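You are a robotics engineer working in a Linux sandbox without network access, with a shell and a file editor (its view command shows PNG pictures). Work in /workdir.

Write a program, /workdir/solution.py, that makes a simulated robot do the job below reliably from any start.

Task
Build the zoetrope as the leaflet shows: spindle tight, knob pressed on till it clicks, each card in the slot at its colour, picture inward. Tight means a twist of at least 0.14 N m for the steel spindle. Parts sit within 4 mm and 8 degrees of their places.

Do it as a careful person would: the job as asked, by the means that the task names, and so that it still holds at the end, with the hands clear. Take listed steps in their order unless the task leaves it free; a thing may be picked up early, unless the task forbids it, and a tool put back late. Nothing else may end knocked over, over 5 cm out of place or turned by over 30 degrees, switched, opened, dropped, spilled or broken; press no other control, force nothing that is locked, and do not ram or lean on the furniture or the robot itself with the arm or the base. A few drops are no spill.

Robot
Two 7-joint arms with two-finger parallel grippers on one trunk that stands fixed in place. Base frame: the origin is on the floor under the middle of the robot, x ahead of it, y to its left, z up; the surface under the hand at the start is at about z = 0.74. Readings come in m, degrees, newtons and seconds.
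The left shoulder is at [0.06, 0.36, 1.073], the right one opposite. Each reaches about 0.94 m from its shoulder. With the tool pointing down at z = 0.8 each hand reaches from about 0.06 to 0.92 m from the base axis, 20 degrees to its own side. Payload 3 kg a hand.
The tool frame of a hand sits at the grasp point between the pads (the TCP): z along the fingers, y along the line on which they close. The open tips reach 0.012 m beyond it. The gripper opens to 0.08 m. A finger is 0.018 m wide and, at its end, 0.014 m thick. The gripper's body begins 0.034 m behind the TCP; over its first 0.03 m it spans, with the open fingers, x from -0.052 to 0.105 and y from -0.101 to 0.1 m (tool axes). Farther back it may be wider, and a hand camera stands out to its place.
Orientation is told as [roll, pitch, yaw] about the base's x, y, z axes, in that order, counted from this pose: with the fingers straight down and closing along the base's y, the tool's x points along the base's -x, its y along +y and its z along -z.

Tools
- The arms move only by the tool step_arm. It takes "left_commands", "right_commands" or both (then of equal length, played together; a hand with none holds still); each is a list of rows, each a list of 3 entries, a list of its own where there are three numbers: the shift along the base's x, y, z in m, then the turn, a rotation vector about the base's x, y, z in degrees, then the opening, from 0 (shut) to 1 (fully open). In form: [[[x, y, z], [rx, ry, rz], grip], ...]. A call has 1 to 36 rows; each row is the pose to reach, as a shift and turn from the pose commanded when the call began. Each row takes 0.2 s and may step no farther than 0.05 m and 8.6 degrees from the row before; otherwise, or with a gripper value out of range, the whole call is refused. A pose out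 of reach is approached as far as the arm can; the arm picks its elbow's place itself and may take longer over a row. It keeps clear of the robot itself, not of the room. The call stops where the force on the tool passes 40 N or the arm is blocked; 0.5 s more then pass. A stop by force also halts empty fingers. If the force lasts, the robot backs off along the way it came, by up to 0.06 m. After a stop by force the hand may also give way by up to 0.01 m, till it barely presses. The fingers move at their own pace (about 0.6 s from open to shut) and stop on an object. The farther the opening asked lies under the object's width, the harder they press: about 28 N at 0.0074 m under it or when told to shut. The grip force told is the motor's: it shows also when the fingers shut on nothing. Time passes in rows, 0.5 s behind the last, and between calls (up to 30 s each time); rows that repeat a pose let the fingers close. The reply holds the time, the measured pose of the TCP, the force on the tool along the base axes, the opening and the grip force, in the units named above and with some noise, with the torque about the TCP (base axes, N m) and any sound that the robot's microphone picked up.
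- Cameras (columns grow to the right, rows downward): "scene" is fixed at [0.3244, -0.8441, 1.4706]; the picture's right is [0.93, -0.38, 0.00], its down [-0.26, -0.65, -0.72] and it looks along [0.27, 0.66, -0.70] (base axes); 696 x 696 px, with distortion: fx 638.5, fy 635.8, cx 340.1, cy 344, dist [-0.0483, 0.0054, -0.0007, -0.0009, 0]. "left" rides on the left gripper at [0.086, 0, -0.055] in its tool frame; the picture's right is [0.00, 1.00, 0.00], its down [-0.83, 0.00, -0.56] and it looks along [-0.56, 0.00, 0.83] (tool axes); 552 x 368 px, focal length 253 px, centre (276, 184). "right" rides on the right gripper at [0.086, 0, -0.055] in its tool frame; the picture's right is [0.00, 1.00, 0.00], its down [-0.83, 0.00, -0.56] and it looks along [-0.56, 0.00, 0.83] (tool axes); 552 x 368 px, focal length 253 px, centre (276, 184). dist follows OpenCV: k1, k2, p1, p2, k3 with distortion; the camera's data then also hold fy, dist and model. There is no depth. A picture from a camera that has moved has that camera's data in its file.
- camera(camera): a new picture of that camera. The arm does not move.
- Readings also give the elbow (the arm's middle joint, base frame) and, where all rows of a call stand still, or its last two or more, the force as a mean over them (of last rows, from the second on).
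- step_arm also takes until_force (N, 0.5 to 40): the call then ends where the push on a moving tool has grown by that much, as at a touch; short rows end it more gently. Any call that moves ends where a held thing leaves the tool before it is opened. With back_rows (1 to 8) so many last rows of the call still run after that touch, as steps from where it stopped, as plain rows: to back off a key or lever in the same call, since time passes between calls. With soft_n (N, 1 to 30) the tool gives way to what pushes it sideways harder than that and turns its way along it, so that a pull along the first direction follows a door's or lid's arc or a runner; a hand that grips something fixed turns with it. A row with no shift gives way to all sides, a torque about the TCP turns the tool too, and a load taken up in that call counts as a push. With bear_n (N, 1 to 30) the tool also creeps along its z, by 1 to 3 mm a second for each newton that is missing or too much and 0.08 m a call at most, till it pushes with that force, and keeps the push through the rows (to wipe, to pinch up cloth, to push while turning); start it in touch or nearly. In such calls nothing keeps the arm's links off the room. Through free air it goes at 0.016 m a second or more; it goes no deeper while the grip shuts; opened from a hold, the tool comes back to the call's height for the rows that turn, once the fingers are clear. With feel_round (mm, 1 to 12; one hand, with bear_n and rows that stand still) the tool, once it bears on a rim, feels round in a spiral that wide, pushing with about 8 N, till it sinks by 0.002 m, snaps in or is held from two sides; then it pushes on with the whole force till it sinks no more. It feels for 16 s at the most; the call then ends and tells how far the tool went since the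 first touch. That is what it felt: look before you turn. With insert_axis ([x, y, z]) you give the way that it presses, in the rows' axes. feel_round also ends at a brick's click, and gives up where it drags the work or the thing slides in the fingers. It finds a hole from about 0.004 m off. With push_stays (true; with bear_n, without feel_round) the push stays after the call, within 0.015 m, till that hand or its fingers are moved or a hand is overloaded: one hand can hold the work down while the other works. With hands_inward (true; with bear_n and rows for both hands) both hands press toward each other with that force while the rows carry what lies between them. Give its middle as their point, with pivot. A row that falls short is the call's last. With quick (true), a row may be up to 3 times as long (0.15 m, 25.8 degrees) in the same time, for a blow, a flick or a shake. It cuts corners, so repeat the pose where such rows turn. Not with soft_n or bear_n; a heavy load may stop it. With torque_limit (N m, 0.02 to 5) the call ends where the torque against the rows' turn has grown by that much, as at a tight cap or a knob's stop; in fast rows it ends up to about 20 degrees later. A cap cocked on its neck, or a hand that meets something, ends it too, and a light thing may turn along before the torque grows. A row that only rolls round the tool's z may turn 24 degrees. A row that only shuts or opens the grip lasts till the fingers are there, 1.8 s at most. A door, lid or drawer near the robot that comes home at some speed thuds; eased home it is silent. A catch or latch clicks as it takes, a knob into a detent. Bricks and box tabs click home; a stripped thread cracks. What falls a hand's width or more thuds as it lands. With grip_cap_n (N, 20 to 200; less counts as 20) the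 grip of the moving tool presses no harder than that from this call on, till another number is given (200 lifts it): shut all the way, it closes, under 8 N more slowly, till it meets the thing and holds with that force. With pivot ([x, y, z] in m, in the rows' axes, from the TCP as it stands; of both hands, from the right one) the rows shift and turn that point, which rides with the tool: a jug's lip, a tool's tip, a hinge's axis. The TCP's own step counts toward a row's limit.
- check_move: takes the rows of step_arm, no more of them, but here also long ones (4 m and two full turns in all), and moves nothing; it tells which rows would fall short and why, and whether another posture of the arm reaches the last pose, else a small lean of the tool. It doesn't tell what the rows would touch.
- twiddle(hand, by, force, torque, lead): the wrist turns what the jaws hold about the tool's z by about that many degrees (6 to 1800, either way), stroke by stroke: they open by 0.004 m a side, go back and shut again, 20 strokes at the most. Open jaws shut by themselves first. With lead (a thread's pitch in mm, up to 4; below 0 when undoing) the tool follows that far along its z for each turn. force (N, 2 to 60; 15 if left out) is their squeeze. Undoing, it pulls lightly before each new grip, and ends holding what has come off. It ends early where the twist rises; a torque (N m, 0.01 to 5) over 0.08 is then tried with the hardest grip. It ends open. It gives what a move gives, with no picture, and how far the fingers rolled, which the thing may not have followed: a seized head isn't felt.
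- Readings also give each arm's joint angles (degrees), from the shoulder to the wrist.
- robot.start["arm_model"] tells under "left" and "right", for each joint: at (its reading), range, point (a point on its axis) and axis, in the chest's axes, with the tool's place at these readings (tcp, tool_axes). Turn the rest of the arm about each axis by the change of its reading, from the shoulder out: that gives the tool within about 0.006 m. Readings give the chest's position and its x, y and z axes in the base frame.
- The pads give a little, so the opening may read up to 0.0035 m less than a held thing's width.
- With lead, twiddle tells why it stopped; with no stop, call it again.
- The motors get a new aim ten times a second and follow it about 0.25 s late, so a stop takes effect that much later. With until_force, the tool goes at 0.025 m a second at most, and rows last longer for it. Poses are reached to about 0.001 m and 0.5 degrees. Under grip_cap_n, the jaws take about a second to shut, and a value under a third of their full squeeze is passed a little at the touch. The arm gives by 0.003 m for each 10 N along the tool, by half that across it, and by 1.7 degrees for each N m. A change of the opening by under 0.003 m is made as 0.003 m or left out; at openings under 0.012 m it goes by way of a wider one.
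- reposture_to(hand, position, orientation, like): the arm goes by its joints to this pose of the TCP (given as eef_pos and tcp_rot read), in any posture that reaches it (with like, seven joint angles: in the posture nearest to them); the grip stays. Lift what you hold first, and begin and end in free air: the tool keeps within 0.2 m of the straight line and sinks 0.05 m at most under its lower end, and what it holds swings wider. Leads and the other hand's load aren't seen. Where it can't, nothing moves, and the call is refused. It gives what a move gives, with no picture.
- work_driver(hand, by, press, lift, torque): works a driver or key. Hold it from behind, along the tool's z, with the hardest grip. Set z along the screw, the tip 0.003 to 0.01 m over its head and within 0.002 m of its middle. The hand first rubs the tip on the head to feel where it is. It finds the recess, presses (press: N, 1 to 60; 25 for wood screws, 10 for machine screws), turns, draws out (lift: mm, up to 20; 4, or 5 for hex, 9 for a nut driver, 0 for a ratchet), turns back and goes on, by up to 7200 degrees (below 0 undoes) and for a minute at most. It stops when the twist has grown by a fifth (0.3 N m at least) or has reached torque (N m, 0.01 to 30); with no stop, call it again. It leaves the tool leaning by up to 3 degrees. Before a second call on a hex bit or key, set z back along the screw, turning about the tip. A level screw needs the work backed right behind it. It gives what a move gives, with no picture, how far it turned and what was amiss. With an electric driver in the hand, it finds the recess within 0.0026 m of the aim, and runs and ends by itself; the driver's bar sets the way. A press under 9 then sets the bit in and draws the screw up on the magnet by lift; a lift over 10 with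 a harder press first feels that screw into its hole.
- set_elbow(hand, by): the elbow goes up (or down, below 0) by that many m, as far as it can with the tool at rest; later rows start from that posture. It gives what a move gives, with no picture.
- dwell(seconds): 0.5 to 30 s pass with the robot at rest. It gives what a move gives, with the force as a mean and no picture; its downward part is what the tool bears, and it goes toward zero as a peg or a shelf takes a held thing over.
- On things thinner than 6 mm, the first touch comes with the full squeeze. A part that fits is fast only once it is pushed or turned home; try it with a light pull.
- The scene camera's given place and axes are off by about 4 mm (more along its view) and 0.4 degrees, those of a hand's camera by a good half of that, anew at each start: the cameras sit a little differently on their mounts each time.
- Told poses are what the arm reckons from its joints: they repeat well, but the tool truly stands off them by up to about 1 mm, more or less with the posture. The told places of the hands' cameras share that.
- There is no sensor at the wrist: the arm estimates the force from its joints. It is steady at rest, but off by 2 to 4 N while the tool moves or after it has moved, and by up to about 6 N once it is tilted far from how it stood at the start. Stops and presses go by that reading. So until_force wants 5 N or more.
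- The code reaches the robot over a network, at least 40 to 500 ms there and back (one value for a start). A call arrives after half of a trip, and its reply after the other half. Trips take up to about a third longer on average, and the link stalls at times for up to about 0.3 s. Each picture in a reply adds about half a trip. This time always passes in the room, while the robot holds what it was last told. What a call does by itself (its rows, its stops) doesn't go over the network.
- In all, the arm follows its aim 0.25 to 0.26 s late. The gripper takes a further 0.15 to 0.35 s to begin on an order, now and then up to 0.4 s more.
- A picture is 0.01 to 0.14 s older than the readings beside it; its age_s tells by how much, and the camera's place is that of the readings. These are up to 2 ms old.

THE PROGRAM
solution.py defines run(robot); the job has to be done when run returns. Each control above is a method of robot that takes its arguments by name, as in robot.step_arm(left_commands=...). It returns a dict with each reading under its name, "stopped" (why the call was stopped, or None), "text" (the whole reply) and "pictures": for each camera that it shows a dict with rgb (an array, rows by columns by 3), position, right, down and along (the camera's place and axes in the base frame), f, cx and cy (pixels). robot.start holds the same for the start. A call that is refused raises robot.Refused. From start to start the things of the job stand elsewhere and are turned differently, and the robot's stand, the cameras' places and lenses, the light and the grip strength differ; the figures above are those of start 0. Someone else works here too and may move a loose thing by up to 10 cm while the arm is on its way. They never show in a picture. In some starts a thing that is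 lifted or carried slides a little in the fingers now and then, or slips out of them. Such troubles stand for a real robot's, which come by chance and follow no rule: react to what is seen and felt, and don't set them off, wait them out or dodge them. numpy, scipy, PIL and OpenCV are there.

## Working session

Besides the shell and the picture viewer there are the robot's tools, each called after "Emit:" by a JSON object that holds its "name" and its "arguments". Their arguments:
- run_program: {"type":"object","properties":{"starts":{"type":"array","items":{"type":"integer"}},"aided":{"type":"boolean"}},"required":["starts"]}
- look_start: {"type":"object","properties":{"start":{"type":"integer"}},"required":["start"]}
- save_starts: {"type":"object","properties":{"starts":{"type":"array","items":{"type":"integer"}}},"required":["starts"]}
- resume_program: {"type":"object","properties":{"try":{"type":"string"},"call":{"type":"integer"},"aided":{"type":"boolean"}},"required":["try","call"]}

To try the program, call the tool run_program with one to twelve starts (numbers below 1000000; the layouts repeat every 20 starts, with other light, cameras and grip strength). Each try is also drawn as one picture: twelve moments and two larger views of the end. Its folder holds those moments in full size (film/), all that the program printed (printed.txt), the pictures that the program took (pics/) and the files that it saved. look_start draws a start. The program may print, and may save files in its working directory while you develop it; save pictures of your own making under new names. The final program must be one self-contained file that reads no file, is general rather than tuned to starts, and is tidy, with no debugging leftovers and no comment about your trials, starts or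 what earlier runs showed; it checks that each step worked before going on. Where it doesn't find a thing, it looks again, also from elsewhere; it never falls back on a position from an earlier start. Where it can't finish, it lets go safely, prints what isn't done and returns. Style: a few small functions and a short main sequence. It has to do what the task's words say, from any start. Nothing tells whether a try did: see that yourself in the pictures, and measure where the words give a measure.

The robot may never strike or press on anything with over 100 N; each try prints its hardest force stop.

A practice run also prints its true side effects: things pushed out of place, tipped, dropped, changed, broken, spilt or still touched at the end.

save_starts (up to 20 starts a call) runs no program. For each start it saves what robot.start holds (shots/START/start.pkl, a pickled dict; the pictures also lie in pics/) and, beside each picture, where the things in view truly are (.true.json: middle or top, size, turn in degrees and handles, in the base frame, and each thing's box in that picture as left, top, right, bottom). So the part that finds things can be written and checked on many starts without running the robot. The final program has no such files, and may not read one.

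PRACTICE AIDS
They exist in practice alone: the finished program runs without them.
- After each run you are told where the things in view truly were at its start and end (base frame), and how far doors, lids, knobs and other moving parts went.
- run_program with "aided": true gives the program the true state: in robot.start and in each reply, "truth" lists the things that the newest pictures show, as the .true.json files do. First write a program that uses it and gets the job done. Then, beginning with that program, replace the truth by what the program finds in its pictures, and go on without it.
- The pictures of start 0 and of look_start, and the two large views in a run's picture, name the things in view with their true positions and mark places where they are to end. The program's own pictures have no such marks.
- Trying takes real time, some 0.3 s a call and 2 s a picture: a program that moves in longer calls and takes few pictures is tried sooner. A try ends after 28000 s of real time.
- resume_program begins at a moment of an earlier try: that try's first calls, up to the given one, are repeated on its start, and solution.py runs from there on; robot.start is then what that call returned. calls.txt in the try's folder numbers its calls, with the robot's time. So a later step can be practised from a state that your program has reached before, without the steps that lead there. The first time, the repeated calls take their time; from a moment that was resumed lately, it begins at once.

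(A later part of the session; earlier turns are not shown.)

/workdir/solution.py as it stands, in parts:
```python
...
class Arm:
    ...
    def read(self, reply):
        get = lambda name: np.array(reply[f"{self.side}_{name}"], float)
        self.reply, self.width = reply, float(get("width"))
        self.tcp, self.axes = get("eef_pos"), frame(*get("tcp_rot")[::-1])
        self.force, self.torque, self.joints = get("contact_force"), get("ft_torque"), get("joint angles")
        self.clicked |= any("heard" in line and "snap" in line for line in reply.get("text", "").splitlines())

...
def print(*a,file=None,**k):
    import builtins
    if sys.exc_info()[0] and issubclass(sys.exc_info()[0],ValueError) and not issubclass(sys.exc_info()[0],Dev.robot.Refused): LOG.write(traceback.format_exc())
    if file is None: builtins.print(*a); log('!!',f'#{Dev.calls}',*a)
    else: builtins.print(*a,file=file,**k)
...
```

View /workdir/v/a.png

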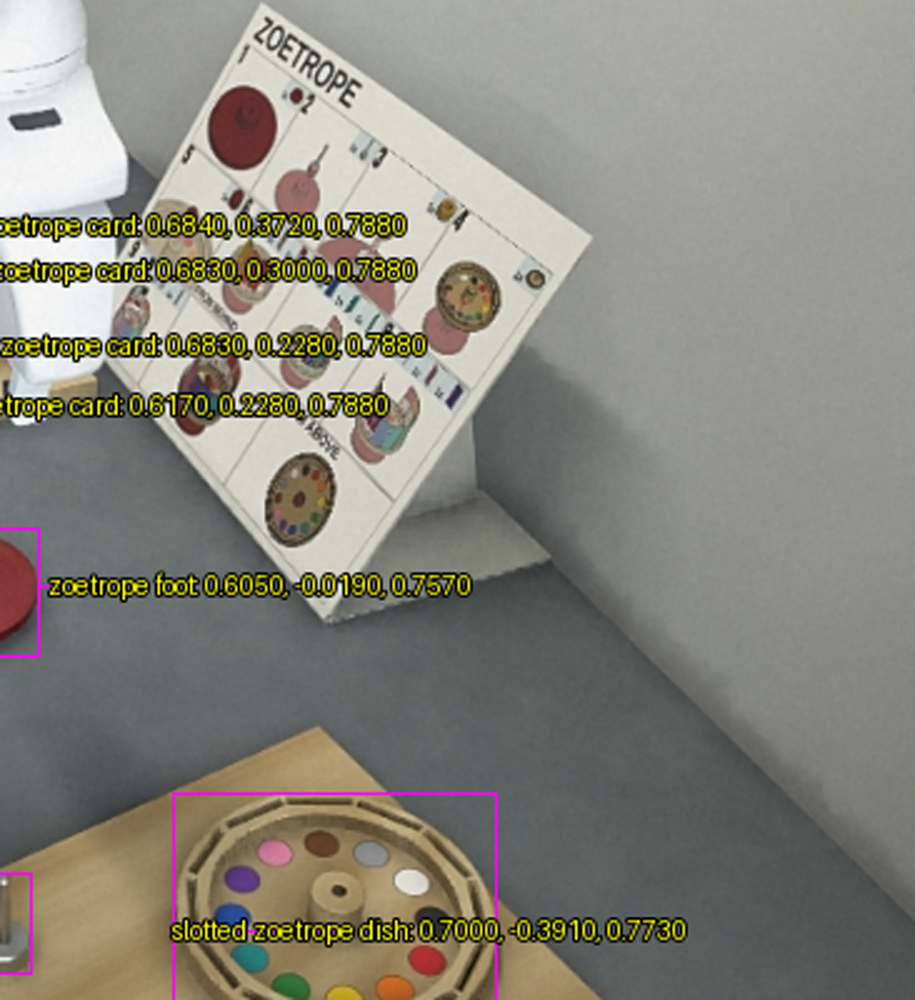

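```bash
cd /workdir; cat sol/*.py > solution.py; python -m py_compile solution.py; wc -l solution.py; awk 'length>120{print FNR": "$0}' solution.py; python - <<'EOF'
import ast,re,collections,builtins
s=open('/workdir/solution.py').read(); t=ast.parse(s)
defs=[n.name for n in ast.walk(t) if isinstance(n,(ast.FunctionDef,ast.ClassDef))]+[x.id for n in t.body if isinstance(n,ast.Assign) for k in n.targets for x in ast.walk(k) if isinstance(x,ast.Name)]+[a.asname or a.name for n in t.body if isinstance(n,(ast.Import,ast.ImportFrom)) for a in n.names]
print('unused',[d for d in defs if len(re.findall(r'\b'+d+r'\b',s))<2])
stores={n.id for n in ast.walk(t) if isinstance(n,ast.Name) and isinstance(n.ctx,ast.Store)}|{a.arg for n in ast.walk(t) if isinstance(n,ast.arguments) for a in n.args+n.kwonlyargs+[x for x in (n.vararg,n.kwarg) if x]}|{n.name for n in ast.walk(t) if isinstance(n,ast.ExceptHandler)}
print('undefined',{n.id for n in ast.walk(t) if isinstance(n,ast.Name)}-stores-set(defs)-set(dir(builtins)))
for f in ast.walk(t):
    if isinstance(f,ast.FunctionDef):
        st={n.id for n in ast.walk(f) if isinstance(n,ast.Name) and isinstance(n.ctx,ast.Store)}; ld={n.id for n in ast.walk(f) if isinstance(n,ast.Name) and isinstance(n.ctx,ast.Load)}
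        if st-ld-{'_'}: print(f.name,st-ld)
print(sorted(((f.end_lineno-f.lineno+1,f.name) for f in ast.walk(t) if isinstance(f,ast.FunctionDef)))[-6:])
print(re.findall(r'truth|open\(|import os|pickle',s))
EOF
cp -r sol sol_ctx9
```

```text
1669 solution.py
unused ['run']
undefined set()
lay_flat {'shape'}
[(23, 'spot_fallen'), (24, 'play'), (25, 'tighten_spindle'), (28, 'hand_over'), (30, 'unrack'), (32, 'fit')]
[]
```

Emit:
{"name": "run_program", "arguments": {"starts": [1000,1001,1002,1003,1004,1005,1006,1007,1008,1009]}}

```text
start 1000: the program ran to its end; ended at 1346 s after 713 calls; force stops 0; side effects: none; picture: runs/049_start1000/film.png
truly, at the start (base frame, m): zoetrope foot middle [0.605, -0.019, 0.757], turned -18.0 degrees; brass bearing ring middle [0.508, -0.55, 0.745], turned 93.0 degrees; red zoetrope card middle [0.552, 0.372, 0.788], turned -90.0 degrees; orange zoetrope card middle [0.617, 0.228, 0.788], turned -90.0 degrees; yellow zoetrope card middle [0.749, 0.3, 0.788], turned -90.0 degrees; green zoetrope card middle [0.618, 0.372, 0.788], turned -90.0 degrees; teal zoetrope card middle [0.683, 0.228, 0.788], turned -90.0 degrees; blue zoetrope card middle [0.551, 0.3, 0.788], turned -90.0 degrees; purple zoetrope card middle [0.684, 0.372, 0.788], turned -90.0 degrees; pink zoetrope card middle [0.749, 0.228, 0.788], turned -90.0 degrees; brown zoetrope card middle [0.617, 0.3, 0.788], turned -90.0 degrees; grey zoetrope card middle [0.75, 0.372, 0.788], turned -90.0 degrees; white zoetrope card middle [0.551, 0.228, 0.788], turned -90.0 degrees; black zoetrope card middle [0.683, 0.3, 0.788], turned -90.0 degrees; slotted zoetrope dish middle [0.7, -0.391, 0.773], turned -143.0 degrees; steel spindle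 middle [0.523, -0.341, 0.786], turned -81.0 degrees
truly, at the end (base frame, m): zoetrope foot middle [0.606, -0.018, 0.757], turned -19.0 degrees; red zoetrope card middle [0.627, 0.061, 0.845], turned -15.0 degrees; orange zoetrope card middle [0.664, 0.04, 0.845], turned -45.0 degrees; yellow zoetrope card middle [0.686, 0.003, 0.845], turned -75.0 degrees; green zoetrope card middle [0.686, -0.04, 0.845], turned -105.0 degrees; teal zoetrope card middle [0.664, -0.077, 0.845], turned -135.0 degrees; blue zoetrope card middle [0.628, -0.098, 0.845], turned -165.0 degrees; purple zoetrope card middle [0.585, -0.098, 0.845], turned 165.0 degrees; pink zoetrope card middle [0.548, -0.077, 0.845], turned 135.0 degrees; brown zoetrope card middle [0.527, -0.04, 0.845], turned 105.0 degrees; grey zoetrope card middle [0.527, 0.002, 0.845], turned 75.0 degrees; white zoetrope card middle [0.548, 0.039, 0.845], turned 45.0 degrees; black zoetrope card middle [0.586, 0.056, 0.845], turned 15.0 degrees; slotted zoetrope dish middle [0.606, -0.019, 0.813], turned -15.0 degrees; spindle knob middle [0.606, -0.018, 0.838], turned 19.0 degrees; zoetrope parts board middle [0.644, -0.393, 0.749], turned -81.0 degrees
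knob: the knob does not go in
purple: the left arm stopped in row 14 (left hand): the held thing left the tool; the commanded pose is now the measured one
purple: the purple card is not in its slot
The zoetrope is built.

start 1001: the program ran to its end; ended at 2153 s after 1042 calls; force stops 0; side effects: none; picture: runs/049_start1001/film.png
truly, at the start (base frame, m): zoetrope foot middle [0.659, -0.01, 0.757], turned -41.0 degrees; brass bearing ring middle [0.525, -0.258, 0.763], turned -75.0 degrees; red zoetrope card middle [0.516, 0.435, 0.788], turned -89.0 degrees; orange zoetrope card middle [0.585, 0.292, 0.788], turned -89.0 degrees; yellow zoetrope card middle [0.715, 0.366, 0.788], turned -89.0 degrees; green zoetrope card middle [0.582, 0.436, 0.788], turned -89.0 degrees; teal zoetrope card middle [0.651, 0.293, 0.788], turned -89.0 degrees; blue zoetrope card middle [0.517, 0.363, 0.788], turned -89.0 degrees; purple zoetrope card middle [0.648, 0.437, 0.788], turned -89.0 degrees; pink zoetrope card middle [0.717, 0.294, 0.788], turned -89.0 degrees; brown zoetrope card middle [0.583, 0.364, 0.788], turned -89.0 degrees; grey zoetrope card middle [0.714, 0.438, 0.788], turned -89.0 degrees; white zoetrope card middle [0.519, 0.291, 0.788], turned -89.0 degrees; black zoetrope card middle [0.649, 0.365, 0.788], turned -89.0 degrees; slotted zoetrope dish middle [0.657, -0.335, 0.773], turned 0.0 degrees; steel spindle middle [0.526, -0.147, 0.751], turned -24.0 degrees
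truly, at the end (base frame, m): zoetrope foot middle [0.663, 0.05, 0.757], turned -44.0 degrees; red zoetrope card middle [0.683, 0.13, 0.845], turned -14.0 degrees; orange zoetrope card middle [0.716, 0.105, 0.845], turned -44.0 degrees; yellow zoetrope card middle [0.742, 0.073, 0.845], turned -74.0 degrees; green zoetrope card middle [0.743, 0.03, 0.845], turned -104.0 degrees; teal zoetrope card middle [0.723, -0.007, 0.845], turned -134.0 degrees; blue zoetrope card middle [0.686, -0.029, 0.845], turned -164.0 degrees; purple zoetrope card middle [0.644, -0.03, 0.845], turned 166.0 degrees; pink zoetrope card middle [0.611, -0.005, 0.845], turned 136.0 degrees; brown zoetrope card middle [0.589, 0.028, 0.845], turned 106.0 degrees; grey zoetrope card middle [0.427, 0.431, 0.741], turned -76.0 degrees; white zoetrope card middle [0.607, 0.103, 0.845], turned 46.0 degrees; black zoetrope card middle [0.641, 0.124, 0.845], turned 16.0 degrees; slotted zoetrope dish middle [0.663, 0.05, 0.813], turned -14.0 degrees; spindle knob middle [0.663, 0.05, 0.838], turned -52.0 degrees; zoetrope card board middle [0.624, 0.364, 0.749], turned -89.0 degrees
right camera: the pictures of the foot disagree
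dish: the right arm stopped in row 6 (right hand): the held thing left the tool; the commanded pose is now the measured one
dish: the dish is not in its place
grey: the left arm stopped in row 8 (left hand): the held thing left the tool; the commanded pose is now the measured one
grey: the grey card is not in its slot
grey: the table's edge is not to be seen
grey: the grey card is not in its slot
grey: the table's edge is not to be seen
grey: the grey card is not in its slot
grey: the table's edge is not to be seen
grey: the grey card is not in its slot
grey: the table's edge is not to be seen
grey: the grey card is not in its slot
grey: the table's edge is not to be seen
grey: the grey card is not in its slot
grey: the table's edge is not to be seen
grey: the grey card is not in its slot
grey: the table's edge is not to be seen
grey: the grey card is not in its slot
grey: the table's edge is not to be seen
grey: the grey card is not in its slot
grey: the table's edge is not to be seen
grey: the grey card is not in its slot
grey: the table's edge is not to be seen
grey: the grey card is not in its slot
grey: the table's edge is not to be seen
grey: the grey card is not in its slot
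grey: the table's edge is not to be seen
grey: the grey card is not in its slot
grey: the table's edge is not to be seen
grey: the grey card is not in its slot
grey: the table's edge is not to be seen
grey: the grey card is not in its slot
grey: the table's edge is not to be seen
grey: the grey card is not in its slot
grey: the table's edge is not to be seen
grey: the grey card is not in its slot
grey: the table's edge is not to be seen
grey: the grey card is not in its slot
Not done: grey

start 1002: the program ran to its end; ended at 819 s after 461 calls; force stops 0; side effects: none; picture: runs/049_start1002/film.png
truly, at the start (base frame, m): zoetrope foot middle [0.578, 0.03, 0.757], turned 92.0 degrees; brass bearing ring middle [0.501, -0.237, 0.763], turned 30.0 degrees; red zoetrope card middle [0.537, 0.466, 0.788], turned -99.0 degrees; orange zoetrope card middle [0.58, 0.314, 0.788], turned -99.0 degrees; yellow zoetrope card middle [0.722, 0.364, 0.788], turned -99.0 degrees; green zoetrope card middle [0.603, 0.456, 0.788], turned -99.0 degrees; teal zoetrope card middle [0.646, 0.303, 0.788], turned -99.0 degrees; blue zoetrope card middle [0.526, 0.395, 0.788], turned -99.0 degrees; purple zoetrope card middle [0.668, 0.446, 0.788], turned -99.0 degrees; pink zoetrope card middle [0.711, 0.293, 0.788], turned -99.0 degrees; brown zoetrope card middle [0.592, 0.385, 0.788], turned -99.0 degrees; grey zoetrope card middle [0.733, 0.436, 0.788], turned -99.0 degrees; white zoetrope card middle [0.515, 0.324, 0.788], turned -99.0 degrees; black zoetrope card middle [0.657, 0.375, 0.788], turned -99.0 degrees; slotted zoetrope dish middle [0.687, -0.39, 0.773], turned -18.0 degrees; steel spindle middle [0.546, -0.167, 0.758], turned 98.0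 degrees
truly, at the end (base frame, m): zoetrope foot middle [0.579, 0.029, 0.757], turned 91.0 degrees; red zoetrope card middle [0.599, 0.109, 0.845], turned -14.0 degrees; orange zoetrope card middle [0.636, 0.088, 0.845], turned -44.0 degrees; yellow zoetrope card middle [0.658, 0.052, 0.845], turned -74.0 degrees; green zoetrope card middle [0.658, 0.009, 0.845], turned -104.0 degrees; teal zoetrope card middle [0.638, -0.028, 0.845], turned -134.0 degrees; blue zoetrope card middle [0.601, -0.05, 0.845], turned -164.0 degrees; purple zoetrope card middle [0.559, -0.05, 0.845], turned 166.0 degrees; pink zoetrope card middle [0.524, -0.027, 0.845], turned 136.0 degrees; brown zoetrope card middle [0.506, 0.008, 0.845], turned 106.0 degrees; grey zoetrope card middle [0.499, 0.049, 0.845], turned 76.0 degrees; white zoetrope card middle [0.523, 0.083, 0.845], turned 46.0 degrees; black zoetrope card middle [0.558, 0.104, 0.845], turned 16.0 degrees; slotted zoetrope dish middle [0.579, 0.029, 0.813], turned -14.0 degrees; spindle knob middle [0.579, 0.029, 0.838], turned 93.0 degrees; zoetrope parts board middle [0.606, -0.318, 0.749], turned -100.0 degrees
The zoetrope is built.

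start 1003: the program ran to its end; ended at 1365 s after 705 calls; force stops 0; side effects: none; picture: runs/049_start1003/film.png
truly, at the start (base frame, m): zoetrope foot middle [0.658, -0.058, 0.757], turned -113.0 degrees; brass bearing ring middle [0.527, -0.387, 0.763], turned -100.0 degrees; red zoetrope card middle [0.567, 0.307, 0.788], turned -83.0 degrees; orange zoetrope card middle [0.649, 0.171, 0.788], turned -83.0 degrees; yellow zoetrope card middle [0.772, 0.258, 0.788], turned -83.0 degrees; green zoetrope card middle [0.632, 0.314, 0.788], turned -83.0 degrees; teal zoetrope card middle [0.715, 0.179, 0.788], turned -83.0 degrees; blue zoetrope card middle [0.575, 0.235, 0.788], turned -83.0 degrees; purple zoetrope card middle [0.698, 0.322, 0.788], turned -83.0 degrees; pink zoetrope card middle [0.78, 0.187, 0.788], turned -83.0 degrees; brown zoetrope card middle [0.641, 0.243, 0.788], turned -83.0 degrees; grey zoetrope card middle [0.764, 0.33, 0.788], turned -83.0 degrees; white zoetrope card middle [0.584, 0.164, 0.788], turned -83.0 degrees; black zoetrope card middle [0.706, 0.251, 0.788], turned -83.0 degrees; slotted zoetrope dish middle [0.702, -0.289, 0.773], turned 72.0 degrees; steel spindle middle [0.53, -0.265, 0.761], turned 99.0 degrees
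truly, at the end (base frame, m): zoetrope foot middle [0.625, -0.022, 0.757], turned -114.0 degrees; red zoetrope card middle [0.645, 0.052, 0.845], turned -15.0 degrees; orange zoetrope card middle [0.681, 0.034, 0.845], turned -45.0 degrees; yellow zoetrope card middle [0.705, -0.001, 0.845], turned -75.0 degrees; green zoetrope card middle [0.705, -0.043, 0.845], turned -105.0 degrees; teal zoetrope card middle [0.684, -0.08, 0.845], turned -135.0 degrees; blue zoetrope card middle [0.647, -0.102, 0.845], turned -165.0 degrees; purple zoetrope card middle [0.605, -0.102, 0.845], turned 165.0 degrees; pink zoetrope card middle [0.572, -0.076, 0.845], turned 135.0 degrees; brown zoetrope card middle [0.552, -0.041, 0.845], turned 105.0 degrees; grey zoetrope card middle [0.552, -0.003, 0.845], turned 75.0 degrees; white zoetrope card middle [0.568, 0.036, 0.845], turned 45.0 degrees; black zoetrope card middle [0.606, 0.054, 0.845], turned 15.0 degrees; slotted zoetrope dish middle [0.626, -0.022, 0.813], turned -15.0 degrees; spindle knob middle [0.625, -0.022, 0.838], turned -32.0 degrees; zoetrope parts board middle [0.671, -0.391, 0.749], turned -89.0 degrees
white: the left arm stopped in row 9 (left hand): the held thing left the tool; the commanded pose is now the measured one
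white: the white card is not in its slot
The zoetrope is built.

start 1004: the program ran to its end; ended at 832 s after 483 calls; force stops 0; side effects: none; picture: runs/049_start1004/film.png
truly, at the start (base frame, m): zoetrope foot middle [0.651, -0.027, 0.757], turned -175.0 degrees; brass bearing ring middle [0.609, -0.154, 0.752], turned 171.0 degrees; red zoetrope card middle [0.505, 0.355, 0.788], turned -83.0 degrees; orange zoetrope card middle [0.587, 0.219, 0.788], turned -83.0 degrees; yellow zoetrope card middle [0.71, 0.306, 0.788], turned -83.0 degrees; green zoetrope card middle [0.571, 0.362, 0.788], turned -83.0 degrees; teal zoetrope card middle [0.653, 0.227, 0.788], turned -83.0 degrees; blue zoetrope card middle [0.514, 0.283, 0.788], turned -83.0 degrees; purple zoetrope card middle [0.637, 0.37, 0.788], turned -83.0 degrees; pink zoetrope card middle [0.718, 0.234, 0.788], turned -83.0 degrees; brown zoetrope card middle [0.579, 0.291, 0.788], turned -83.0 degrees; grey zoetrope card middle [0.702, 0.377, 0.788], turned -83.0 degrees; white zoetrope card middle [0.522, 0.212, 0.788], turned -83.0 degrees; black zoetrope card middle [0.645, 0.298, 0.788], turned -83.0 degrees; slotted zoetrope dish middle [0.693, -0.302, 0.773], turned -106.0 degrees; steel spindle middle [0.541, -0.136, 0.758], turned 90.0 degrees
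truly, at the end (base frame, m): zoetrope foot middle [0.652, -0.028, 0.757], turned -176.0 degrees; red zoetrope card middle [0.672, 0.047, 0.845], turned -15.0 degrees; orange zoetrope card middle [0.71, 0.031, 0.845], turned -45.0 degrees; yellow zoetrope card middle [0.731, -0.006, 0.845], turned -75.0 degrees; green zoetrope card middle [0.732, -0.049, 0.845], turned -105.0 degrees; teal zoetrope card middle [0.711, -0.085, 0.845], turned -135.0 degrees; blue zoetrope card middle [0.674, -0.107, 0.845], turned -165.0 degrees; purple zoetrope card middle [0.631, -0.107, 0.845], turned 165.0 degrees; pink zoetrope card middle [0.594, -0.086, 0.845], turned 135.0 degrees; brown zoetrope card middle [0.573, -0.049, 0.845], turned 105.0 degrees; grey zoetrope card middle [0.579, -0.009, 0.845], turned 75.0 degrees; white zoetrope card middle [0.594, 0.03, 0.845], turned 45.0 degrees; black zoetrope card middle [0.631, 0.048, 0.845], turned 15.0 degrees; slotted zoetrope dish middle [0.652, -0.028, 0.813], turned -15.0 degrees; spindle knob middle [0.652, -0.028, 0.838], turned -85.0 degrees; zoetrope parts board middle [0.602, -0.286, 0.749], turned -100.0 degrees
The zoetrope is built.

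start 1005: the program ran to its end; ended at 856 s after 459 calls; force stops 0; side effects: none; picture: runs/049_start1005/film.png
truly, at the start (base frame, m): zoetrope foot middle [0.668, -0.033, 0.757], turned -171.0 degrees; brass bearing ring middle [0.702, -0.328, 0.763], turned 107.0 degrees; red zoetrope card middle [0.523, 0.33, 0.788], turned -94.0 degrees; orange zoetrope card middle [0.58, 0.182, 0.788], turned -94.0 degrees; yellow zoetrope card middle [0.716, 0.246, 0.788], turned -94.0 degrees; green zoetrope card middle [0.589, 0.326, 0.788], turned -94.0 degrees; teal zoetrope card middle [0.646, 0.178, 0.788], turned -94.0 degrees; blue zoetrope card middle [0.519, 0.258, 0.788], turned -94.0 degrees; purple zoetrope card middle [0.655, 0.322, 0.788], turned -94.0 degrees; pink zoetrope card middle [0.712, 0.174, 0.788], turned -94.0 degrees; brown zoetrope card middle [0.585, 0.254, 0.788], turned -94.0 degrees; grey zoetrope card middle [0.721, 0.317, 0.788], turned -94.0 degrees; white zoetrope card middle [0.514, 0.186, 0.788], turned -94.0 degrees; black zoetrope card middle [0.651, 0.25, 0.788], turned -94.0 degrees; slotted zoetrope dish middle [0.626, -0.46, 0.773], turned -110.0 degrees; steel spindle middle [0.55, -0.289, 0.786], turned -119.0 degrees
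truly, at the end (base frame, m): zoetrope foot middle [0.631, -0.009, 0.757], turned -170.0 degrees; red zoetrope card middle [0.651, 0.066, 0.845], turned -15.0 degrees; orange zoetrope card middle [0.689, 0.049, 0.845], turned -45.0 degrees; yellow zoetrope card middle [0.71, 0.012, 0.845], turned -75.0 degrees; green zoetrope card middle [0.71, -0.03, 0.845], turned -105.0 degrees; teal zoetrope card middle [0.689, -0.067, 0.845], turned -135.0 degrees; blue zoetrope card middle [0.652, -0.089, 0.845], turned -165.0 degrees; purple zoetrope card middle [0.609, -0.089, 0.845], turned 165.0 degrees; pink zoetrope card middle [0.577, -0.063, 0.845], turned 135.0 degrees; brown zoetrope card middle [0.558, -0.029, 0.845], turned 105.0 degrees; grey zoetrope card middle [0.557, 0.01, 0.845], turned 75.0 degrees; white zoetrope card middle [0.572, 0.048, 0.845], turned 45.0 degrees; black zoetrope card middle [0.61, 0.066, 0.845], turned 15.0 degrees; slotted zoetrope dish middle [0.631, -0.009, 0.813], turned -15.0 degrees; spindle knob middle [0.631, -0.009, 0.838], turned -177.0 degrees; zoetrope parts board middle [0.613, -0.404, 0.749], turned -119.0 degrees
The zoetrope is built.

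start 1006: the program ran to its end; ended at 878 s after 501 calls; force stops 0; side effects: none; picture: runs/049_start1006/film.png
truly, at the start (base frame, m): zoetrope foot middle [0.686, -0.081, 0.757], turned -35.0 degrees; brass bearing ring middle [0.697, -0.372, 0.763], turned 33.0 degrees; red zoetrope card middle [0.519, 0.318, 0.788], turned -81.0 degrees; orange zoetrope card middle [0.605, 0.185, 0.788], turned -81.0 degrees; yellow zoetrope card middle [0.725, 0.276, 0.788], turned -81.0 degrees; green zoetrope card middle [0.584, 0.328, 0.788], turned -81.0 degrees; teal zoetrope card middle [0.671, 0.195, 0.788], turned -81.0 degrees; blue zoetrope card middle [0.529, 0.246, 0.788], turned -81.0 degrees; purple zoetrope card middle [0.649, 0.337, 0.788], turned -81.0 degrees; pink zoetrope card middle [0.736, 0.205, 0.788], turned -81.0 degrees; brown zoetrope card middle [0.595, 0.256, 0.788], turned -81.0 degrees; grey zoetrope card middle [0.714, 0.347, 0.788], turned -81.0 degrees; white zoetrope card middle [0.54, 0.175, 0.788], turned -81.0 degrees; black zoetrope card middle [0.66, 0.266, 0.788], turned -81.0 degrees; slotted zoetrope dish middle [0.649, -0.499, 0.773], turned 67.0 degrees; steel spindle middle [0.488, -0.338, 0.786], turned -106.0 degrees
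truly, at the end (base frame, m): zoetrope foot middle [0.658, 0.025, 0.757], turned -32.0 degrees; red zoetrope card middle [0.677, 0.098, 0.845], turned -15.0 degrees; orange zoetrope card middle [0.713, 0.081, 0.845], turned -45.0 degrees; yellow zoetrope card middle [0.737, 0.047, 0.845], turned -75.0 degrees; green zoetrope card middle [0.738, 0.004, 0.845], turned -105.0 degrees; teal zoetrope card middle [0.717, -0.033, 0.845], turned -135.0 degrees; blue zoetrope card middle [0.68, -0.055, 0.845], turned -165.0 degrees; purple zoetrope card middle [0.638, -0.055, 0.845], turned 165.0 degrees; pink zoetrope card middle [0.605, -0.03, 0.845], turned 135.0 degrees; brown zoetrope card middle [0.579, 0.003, 0.845], turned 105.0 degrees; grey zoetrope card middle [0.579, 0.045, 0.845], turned 75.0 degrees; white zoetrope card middle [0.6, 0.082, 0.845], turned 45.0 degrees; black zoetrope card middle [0.637, 0.099, 0.845], turned 15.0 degrees; slotted zoetrope dish middle [0.658, 0.024, 0.813], turned -15.0 degrees; spindle knob middle [0.658, 0.025, 0.838], turned -101.0 degrees; zoetrope parts board middle [0.577, -0.436, 0.749], turned -106.0 degrees
right camera: the pictures of the foot disagree
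The zoetrope is built.

start 1007: the program ran to its end; ended at 1018 s after 492 calls; force stops 0; side effects: none; picture: runs/049_start1007/film.png
truly, at the start (base frame, m): zoetrope foot middle [0.619, -0.112, 0.757], turned -87.0 degrees; brass bearing ring middle [0.52, -0.357, 0.763], turned -127.0 degrees; red zoetrope card middle [0.511, 0.317, 0.788], turned -93.0 degrees; orange zoetrope card middle [0.569, 0.17, 0.788], turned -93.0 degrees; yellow zoetrope card middle [0.705, 0.235, 0.788], turned -93.0 degrees; green zoetrope card middle [0.576, 0.314, 0.788], turned -93.0 degrees; teal zoetrope card middle [0.635, 0.167, 0.788], turned -93.0 degrees; blue zoetrope card middle [0.507, 0.245, 0.788], turned -93.0 degrees; purple zoetrope card middle [0.642, 0.31, 0.788], turned -93.0 degrees; pink zoetrope card middle [0.701, 0.163, 0.788], turned -93.0 degrees; brown zoetrope card middle [0.573, 0.242, 0.788], turned -93.0 degrees; grey zoetrope card middle [0.708, 0.307, 0.788], turned -93.0 degrees; white zoetrope card middle [0.503, 0.173, 0.788], turned -93.0 degrees; black zoetrope card middle [0.639, 0.238, 0.788], turned -93.0 degrees; slotted zoetrope dish middle [0.721, -0.319, 0.773], turned -89.0 degrees; steel spindle middle [0.51, -0.252, 0.751], turned -28.0 degrees
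truly, at the end (base frame, m): zoetrope foot middle [0.582, -0.071, 0.757], turned -90.0 degrees; red zoetrope card middle [0.603, 0.008, 0.845], turned -15.0 degrees; orange zoetrope card middle [0.64, -0.013, 0.845], turned -45.0 degrees; yellow zoetrope card middle [0.661, -0.05, 0.845], turned -75.0 degrees; green zoetrope card middle [0.661, -0.093, 0.845], turned -105.0 degrees; teal zoetrope card middle [0.64, -0.13, 0.845], turned -135.0 degrees; blue zoetrope card middle [0.604, -0.151, 0.845], turned -165.0 degrees; purple zoetrope card middle [0.561, -0.151, 0.845], turned 165.0 degrees; pink zoetrope card middle [0.529, -0.126, 0.845], turned 135.0 degrees; brown zoetrope card middle [0.509, -0.092, 0.845], turned 105.0 degrees; grey zoetrope card middle [0.506, -0.052, 0.845], turned 75.0 degrees; white zoetrope card middle [0.526, -0.016, 0.845], turned 45.0 degrees; black zoetrope card middle [0.561, 0.008, 0.845], turned 15.0 degrees; slotted zoetrope dish middle [0.582, -0.072, 0.813], turned -15.0 degrees; spindle knob middle [0.582, -0.071, 0.838], turned -159.0 degrees; zoetrope card board middle [0.613, 0.24, 0.749], turned -93.0 degrees
dish: the right arm stopped in row 6 (right hand): the held thing left the tool; the commanded pose is now the measured one
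dish: the dish is not in its place
The zoetrope is built.

start 1008: the program ran to its end; ended at 1257 s after 648 calls; force stops 0; side effects: none; picture: runs/049_start1008/film.png
truly, at the start (base frame, m): zoetrope foot middle [0.635, 0.064, 0.757], turned -48.0 degrees; brass bearing ring middle [0.503, -0.194, 0.763], turned -103.0 degrees; red zoetrope card middle [0.552, 0.434, 0.788], turned -100.0 degrees; orange zoetrope card middle [0.591, 0.28, 0.788], turned -100.0 degrees; yellow zoetrope card middle [0.734, 0.328, 0.788], turned -100.0 degrees; green zoetrope card middle [0.617, 0.422, 0.788], turned -100.0 degrees; teal zoetrope card middle [0.656, 0.268, 0.788], turned -100.0 degrees; blue zoetrope card middle [0.539, 0.363, 0.788], turned -100.0 degrees; purple zoetrope card middle [0.682, 0.41, 0.788], turned -100.0 degrees; pink zoetrope card middle [0.721, 0.257, 0.788], turned -100.0 degrees; brown zoetrope card middle [0.604, 0.351, 0.788], turned -100.0 degrees; grey zoetrope card middle [0.747, 0.399, 0.788], turned -100.0 degrees; white zoetrope card middle [0.526, 0.292, 0.788], turned -100.0 degrees; black zoetrope card middle [0.669, 0.339, 0.788], turned -100.0 degrees; slotted zoetrope dish middle [0.731, -0.375, 0.773], turned 32.0 degrees; steel spindle middle [0.522, -0.244, 0.786], turned -99.0 degrees
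truly, at the end (base frame, m): zoetrope foot middle [0.636, 0.065, 0.757], turned -50.0 degrees; red zoetrope card middle [0.66, 0.144, 0.845], turned -16.0 degrees; orange zoetrope card middle [0.696, 0.122, 0.845], turned -46.0 degrees; yellow zoetrope card middle [0.716, 0.085, 0.845], turned -76.0 degrees; green zoetrope card middle [0.716, 0.043, 0.845], turned -106.0 degrees; teal zoetrope card middle [0.691, 0.009, 0.845], turned -136.0 degrees; blue zoetrope card middle [0.656, -0.014, 0.845], turned -166.0 degrees; purple zoetrope card middle [0.615, -0.009, 0.845], turned 164.0 degrees; pink zoetrope card middle [0.581, 0.013, 0.845], turned 134.0 degrees; black zoetrope card middle [0.619, 0.14, 0.845], turned 14.0 degrees; slotted zoetrope dish middle [0.637, 0.066, 0.813], turned -16.0 degrees; spindle knob middle [0.636, 0.065, 0.838], turned 78.0 degrees; zoetrope parts board middle [0.622, -0.33, 0.749], turned -99.0 degrees; zoetrope card board middle [0.643, 0.344, 0.749], turned -100.0 degrees
knob: the knob does not go in
blue: the left arm stopped in row 8 (left hand): the held thing left the tool; the commanded pose is now the measured one
blue: the blue card is not in its slot
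blue: the fallen card is not to be got at
The zoetrope is built.

start 1009: the program ran to its end; ended at 933 s after 502 calls; force stops 0; side effects: none; picture: runs/049_start1009/film.png
truly, at the start (base frame, m): zoetrope foot middle [0.644, 0.07, 0.757], turned -85.0 degrees; brass bearing ring middle [0.721, -0.144, 0.763], turned 94.0 degrees; red zoetrope card middle [0.51, 0.435, 0.788], turned -81.0 degrees; orange zoetrope card middle [0.596, 0.303, 0.788], turned -81.0 degrees; yellow zoetrope card middle [0.716, 0.394, 0.788], turned -81.0 degrees; green zoetrope card middle [0.575, 0.445, 0.788], turned -81.0 degrees; teal zoetrope card middle [0.662, 0.313, 0.788], turned -81.0 degrees; blue zoetrope card middle [0.52, 0.364, 0.788], turned -81.0 degrees; purple zoetrope card middle [0.64, 0.455, 0.788], turned -81.0 degrees; pink zoetrope card middle [0.727, 0.323, 0.788], turned -81.0 degrees; brown zoetrope card middle [0.586, 0.374, 0.788], turned -81.0 degrees; grey zoetrope card middle [0.705, 0.465, 0.788], turned -81.0 degrees; white zoetrope card middle [0.531, 0.293, 0.788], turned -81.0 degrees; black zoetrope card middle [0.651, 0.384, 0.788], turned -81.0 degrees; slotted zoetrope dish middle [0.654, -0.259, 0.773], turned -89.0 degrees; steel spindle middle [0.521, -0.106, 0.751], turned -32.0 degrees
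truly, at the end (base frame, m): zoetrope foot middle [0.644, 0.07, 0.757], turned -85.0 degrees; red zoetrope card middle [0.664, 0.145, 0.845], turned -15.0 degrees; orange zoetrope card middle [0.702, 0.128, 0.845], turned -45.0 degrees; yellow zoetrope card middle [0.724, 0.092, 0.845], turned -75.0 degrees; green zoetrope card middle [0.724, 0.049, 0.845], turned -105.0 degrees; teal zoetrope card middle [0.704, 0.012, 0.845], turned -135.0 degrees; blue zoetrope card middle [0.667, -0.01, 0.845], turned -165.0 degrees; purple zoetrope card middle [0.624, -0.01, 0.845], turned 165.0 degrees; pink zoetrope card middle [0.587, 0.01, 0.845], turned 135.0 degrees; brown zoetrope card middle [0.566, 0.047, 0.845], turned 105.0 degrees; grey zoetrope card middle [0.565, 0.09, 0.845], turned 75.0 degrees; white zoetrope card middle [0.589, 0.123, 0.845], turned 45.0 degrees; black zoetrope card middle [0.624, 0.145, 0.845], turned 15.0 degrees; slotted zoetrope dish middle [0.645, 0.069, 0.813], turned -15.0 degrees; spindle knob middle [0.644, 0.07, 0.838], turned -179.0 degrees; zoetrope card board middle [0.625, 0.38, 0.749], turned -81.0 degrees
spindle: the left arm stopped (left hand): the held thing left the tool; the commanded pose is now the measured one
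spindle: the spindle is not in its place
The zoetrope is built.
```

```bash
cd /workdir; ls; ls runs | tail -20; wc -l sol/*.py; cat sol/65_fallen.py
```

```text
__pycache__
dev
pics
runs
shots
sol
sol_ctx5
sol_ctx6
sol_ctx7
sol_ctx8
sol_ctx9
solution.py
start0
v
044_start110
044_start113
044_start116
044_start117
044_start118
044_start119
045_start107
046_start107
047_start107
048_start107
049_start1000
049_start1001
049_start1002
049_start1003
049_start1004
049_start1005
049_start1006
049_start1007
049_start1008
049_start1009
   38 sol/00_head.py
  181 sol/10_arm.py
   63 sol/20_view.py
  209 sol/30_shapes.py
  255 sol/40_find.py
  214 sol/50_bench.py
  233 sol/60_hands.py
  171 sol/65_fallen.py
  248 sol/70_steps.py
   57 sol/90_main.py
 1669 total


SHOVES = [(180, 60, 0.806), (0, -47, 0.812)]  # a hand at the dish's rim: its yaw from the push, pitch and height


def look_for_card(bench, colour, place, span):
    """The best find of a fallen card about a place, in three pictures taken toward the work."""
    arms = bench.arms[::1 if place[1] > bench.foot.pos[1] - 0.03 else -1]
    arm = bench.use(max(arms, key=lambda arm: min(arm.spare(place + 0.2 * UP), 0.0)))
    easy, arm.gap = arm.easy_yaw(place), 0.0
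    yaw = easy + np.clip(wrapped(heading(bench.foot.pos - place) - easy), -105, 105)
    views = [arm.look_at(place, yaw + side, 10, 0.31) for side in (-50, 0, 50)]
    hiding = [card.at(CARD.sway) for card in bench.upright_cards()]
    return spot_fallen([view.without(hiding) for view in views], place, span, colour, bench.dish)


def find_card(bench, colour):
    """Find a fallen card where it is expected, or else search the table, the nearest parts first."""
    known = [(bench.fallen.pop(colour), 0.06)] if colour in bench.fallen else []
    near = known[0][0] if known else np.r_[bench.foot.pos[:2] + [0, 0.11], BOARD]
    places = sorted([near, *area((0.42, 0.7), (-0.3, 0.6), BOARD, 0.27)], key=lambda place: apart(place, near))
    for place, span in known + [(place, 0.15) for place in places]:
        card = look_for_card(bench, colour, place, span)
        if card.score > 0.7 * SURE[FALLEN] and apart(card.pos, place) > 0.04:
            card = look_for_card(bench, colour, card.pos, 0.03)
        if card.score > SURE[FALLEN]:
            bench.fallen[colour] = card.pos
            return card
    raise Blocked("the card is not to be found")


def find_edge(bench):
    """Measure the table's left edge at the end of the lane."""
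    arm = bench.use(bench.left)
    views = [arm.look_at(np.array([LANE, y, TABLE]), 0, 20, 0.31) for y in (0.58, 0.72)]
    shifts = np.arange(0.48, 0.88, 0.002)[:, None] * [0, 1, 0]
    edge = ranked(scan(Part(TABLE_EDGE, [LANE, 0, TABLE], turned(yaw)), views, shifts) for yaw in range(-12, 13, 2))[0]
    if edge.score < SURE[TABLE_EDGE]:
        raise Mishap("the table's edge is not to be seen")
    bench.edge = fit(edge, views, [0, 0.002, 0, 0, 0, 2])


def surroundings(bench, card, *but):
    """Points on what stands near a fallen card, with the leaflet as a slope behind it."""
    leaflet = area((0, 0.12), (-0.4, 0.6), 0, 0.01) @ [[1, 0, 1.5], [0, 1, 0], [0, 0, 0]]
    cloud = np.vstack([bench.obstacles(*but)[::2], leaflet + [max(0.8, card.pos[0] + 0.04), 0, TABLE]])
    return cloud[apart(cloud, card.pos) < 0.45]


def workable(arm, cloud, places, angles, gap):
    """Whether the arm reaches all of some poses with its hand clear of the points."""
    return all(0.015 < arm.spare(pos, ang) < 0.5 and abs(ang[0] - arm.easy_yaw(pos)) < 162
               and clearance(cloud, pos, ang, gap) > 0.003 for pos, ang in zip(places, np.resize(angles, (99, 3))))


def take_card(bench, card):
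    """Take a card by its faces if an end stands up free or juts over the table's edge. Tells whether it did."""
    end, ways = card_end(card, UP), []
    if end.axis[2] > 0.85:
        cloud, approach = surroundings(bench, card), np.outer([0, 0.025, 0.05], end.axis)
        ways = [(arm, grip) for arm in bench.arms for grip in grips(arm, end)
                if workable(arm, cloud, grip.pos + approach, grip.ang, grip.gap)]
    elif bench.edge:
        outward = bench.edge.rot[:, 1]
        end = card_end(card, outward)
        if end.axis @ outward > 0.94 and (end.pos - bench.edge.pos) @ outward > 0.023:
            end = Part(CARD, [*end.pos[:2], TABLE + 0.001], turned(heading(end.axis), 90))
            ways = [(bench.left, grip) for grip in grips(bench.left, end) if grip.ang[2] < 0]
    for arm, grip in ways[:1]:
        bench.use(arm).go(grip.pos + 0.05 * end.axis, grip.ang, grip.gap, over=0.96)
        grasp(arm, end, grip, lift=0.1)
    return bool(ways)


def slides(bench, card):
    """Shifts and turns that bring a lying card on: along the lane and endwise over the table's edge, or to the lane."""
    if card.pos[0] < LANE + 0.06:
        if not bench.edge:
            find_edge(bench)
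        outward = bench.edge.rot[:, 1]
        shift = (bench.edge.pos - 0.013 * outward - card.pos) * [1, 1, 0]
        turn = wrapped(2 * (heading(outward) - heading(card.axis))) / 2
        if abs(turn) > 15 + 450 * np.linalg.norm(shift):  # it turns with the fingers only while it slides
            shift = -0.1 * outward
        length = min(np.linalg.norm(shift), 0.22)
        yield length * unit(shift), np.clip(turn, -450 * length, 450 * length)
    merit = lambda shift: (0.5 * min(abs((card.pos + shift - bench.foot.pos)[1]), 0.16)
                           - abs(card.pos[0] + shift[0] - LANE) - 0.1 * np.linalg.norm(shift))
    shifts = [length * turned(way)[:, 0] for way in range(0, 360, 15) for length in np.arange(0.04, 0.23, 0.03)]
    yield from ((shift, 0) for shift in sorted(shifts, key=merit)[::-1] if merit(shift) > merit(0 * UP) + 0.01)


def way_is_free(cloud, card, shift, turn):
    """Whether nothing new comes to stand out over a card as it slides."""
    def over(share, margin):
        x, y, z = ((cloud - card.pos - share * shift) @ turned(share * turn) @ card.rot).T
        height = x * np.sign(card.rot[2, 0])
        return (0.003 < height) & (height < 0.027) & (abs(y) < 0.018 + margin) & (abs(z) < 0.042 + margin)

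    return not any((over(share, 0.002) & ~over(0, 0.01)).any() for share in np.linspace(0.1, 1, 10))


def presses(bench, card, cloud):
    """The poses at which a hand's shut fingers can bear on the lowest parts of a card, the plainest first."""
    spots = card.at(np.outer([0, -0.028, 0.028], UP))
    for pitch in (0, -14, 40):
        for spot in spots[spots[:, 2] < spots[:, 2].min() + 0.003]:
            for arm in sorted(bench.arms, key=lambda arm: apart(arm.shoulder, spot)):
                for side in sorted(range(-150, 151, 15), key=abs):
                    ang = np.array([arm.easy_yaw(spot) + side, pitch, 0])
                    pos = spot - frame(*ang) @ [-0.009 * np.sign(pitch), 0, 0.012]
                    if workable(arm, cloud, pos + np.outer([0, 0.025, 0.05, 0.1], UP), ang, 0.0):
                        yield arm, pos, ang


def drag(arm, pos, ang, shift, turn):
    """Bear lightly on a card with the shut fingers and draw it along."""
    arm.go(pos + 0.02 * UP, ang, 0.0, over=0.94)
    if not arm.move(pos - 0.008 * UP, step=0.001, until_force=5):
        raise Mishap("the fingers find no card")
    pressed = arm.pos - 0.003 * UP
    arm.plan(pressed, step=0.001).move(pressed + shift, ang + [turn, 0, 0], step=0.007, turn=4)
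    arm.plan(arm.pos + 0.02 * UP, step=0.01).free([*arm.pos[:2], 0.94])


def slide_card(bench, card, colour):
    """Slide a lying card one stretch toward the table's edge. Tells whether there was a way."""
    cloud, shares = surroundings(bench, card), np.linspace(1, 0, 10)[:, None]
    starts = list(presses(bench, card, cloud)) if abs(card.axis[2]) < 0.45 and card.pos[2] < 0.78 else []
    for shift, turn in slides(bench, card) if starts else []:
        for arm, pos, ang in starts if way_is_free(cloud, card, shift, turn) else []:
            if workable(arm, cloud, np.r_[pos + shares * shift, [pos + shift + 0.04 * UP]],
                        ang + np.r_[shares, [[1]]] * [turn, 0, 0], 0.0):
                bench.fallen[colour] = card.pos + shift
                drag(bench.use(arm), pos, ang, shift, turn)
                return True
    return False


def shove_work(bench, card):
    """Push the work away from a card beside it, with the open fingers on the dish's rim. Tells whether it could."""
    foot = bench.foot.pos
    cloud = np.vstack([surroundings(bench, card, FOOT, DISH), card.at(FALLEN.edges[:, :3])])
    others, sides = cloud[apart(cloud, foot) > 0.11], sorted(range(-75, 76, 15), key=abs)
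    for limit, side, arm, (yaw, pitch, height) in product((0.01, 0.045), sides, bench.arms, SHOVES):
        push = turned(heading(foot - card.pos) + side)[:, 0]
        goal, start = foot + 0.06 * push, np.r_[(foot - 0.115 * push)[:2], height]
        ahead, ang = others[(others - foot) @ push > 0], (wrapped(heading(push) + yaw, arm.easy_yaw(start)), pitch, 0)
        if (bench.remoteness(goal) < limit and (apart(ahead, goal) > np.where(ahead[:, 2] > 0.79, 0.12, 0.072)).all()
                and workable(arm, cloud, start + np.outer([0, 0.04, 0.08], UP), ang, 0.06)
                and workable(arm, others, start + np.outer([0.04, 0.08], push), ang, 0.06)):
            bench.use(arm).go(start, ang, 0.06, over=0.98)
            arm.touch(start + 0.078 * push, 20)
            arm.plan(arm.pos - 0.02 * push, step=0.01).free(arm.pos - 0.02 * push + 0.17 * UP)
            return True
    return False


def retrieve(bench, colour):
    """Get a fallen card into a hand. It may be held only by its faces, so one that lies flat is slid to the edge."""
    for _ in range(20):
        if colour not in bench.fallen or apart(bench.fallen[colour], bench.foot.pos) < 0.3:
            find_base(bench)
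        card = find_card(bench, colour)
        if take_card(bench, card):
            del bench.fallen[colour]
            return
        beside = 0.06 < apart(card.pos, bench.foot.pos) < 0.17 and card.pos[2] < 0.795
        if not slide_card(bench, card, colour) and not (beside and shove_work(bench, card)):
            break
    raise Blocked("the fallen card is not to be got at")
```

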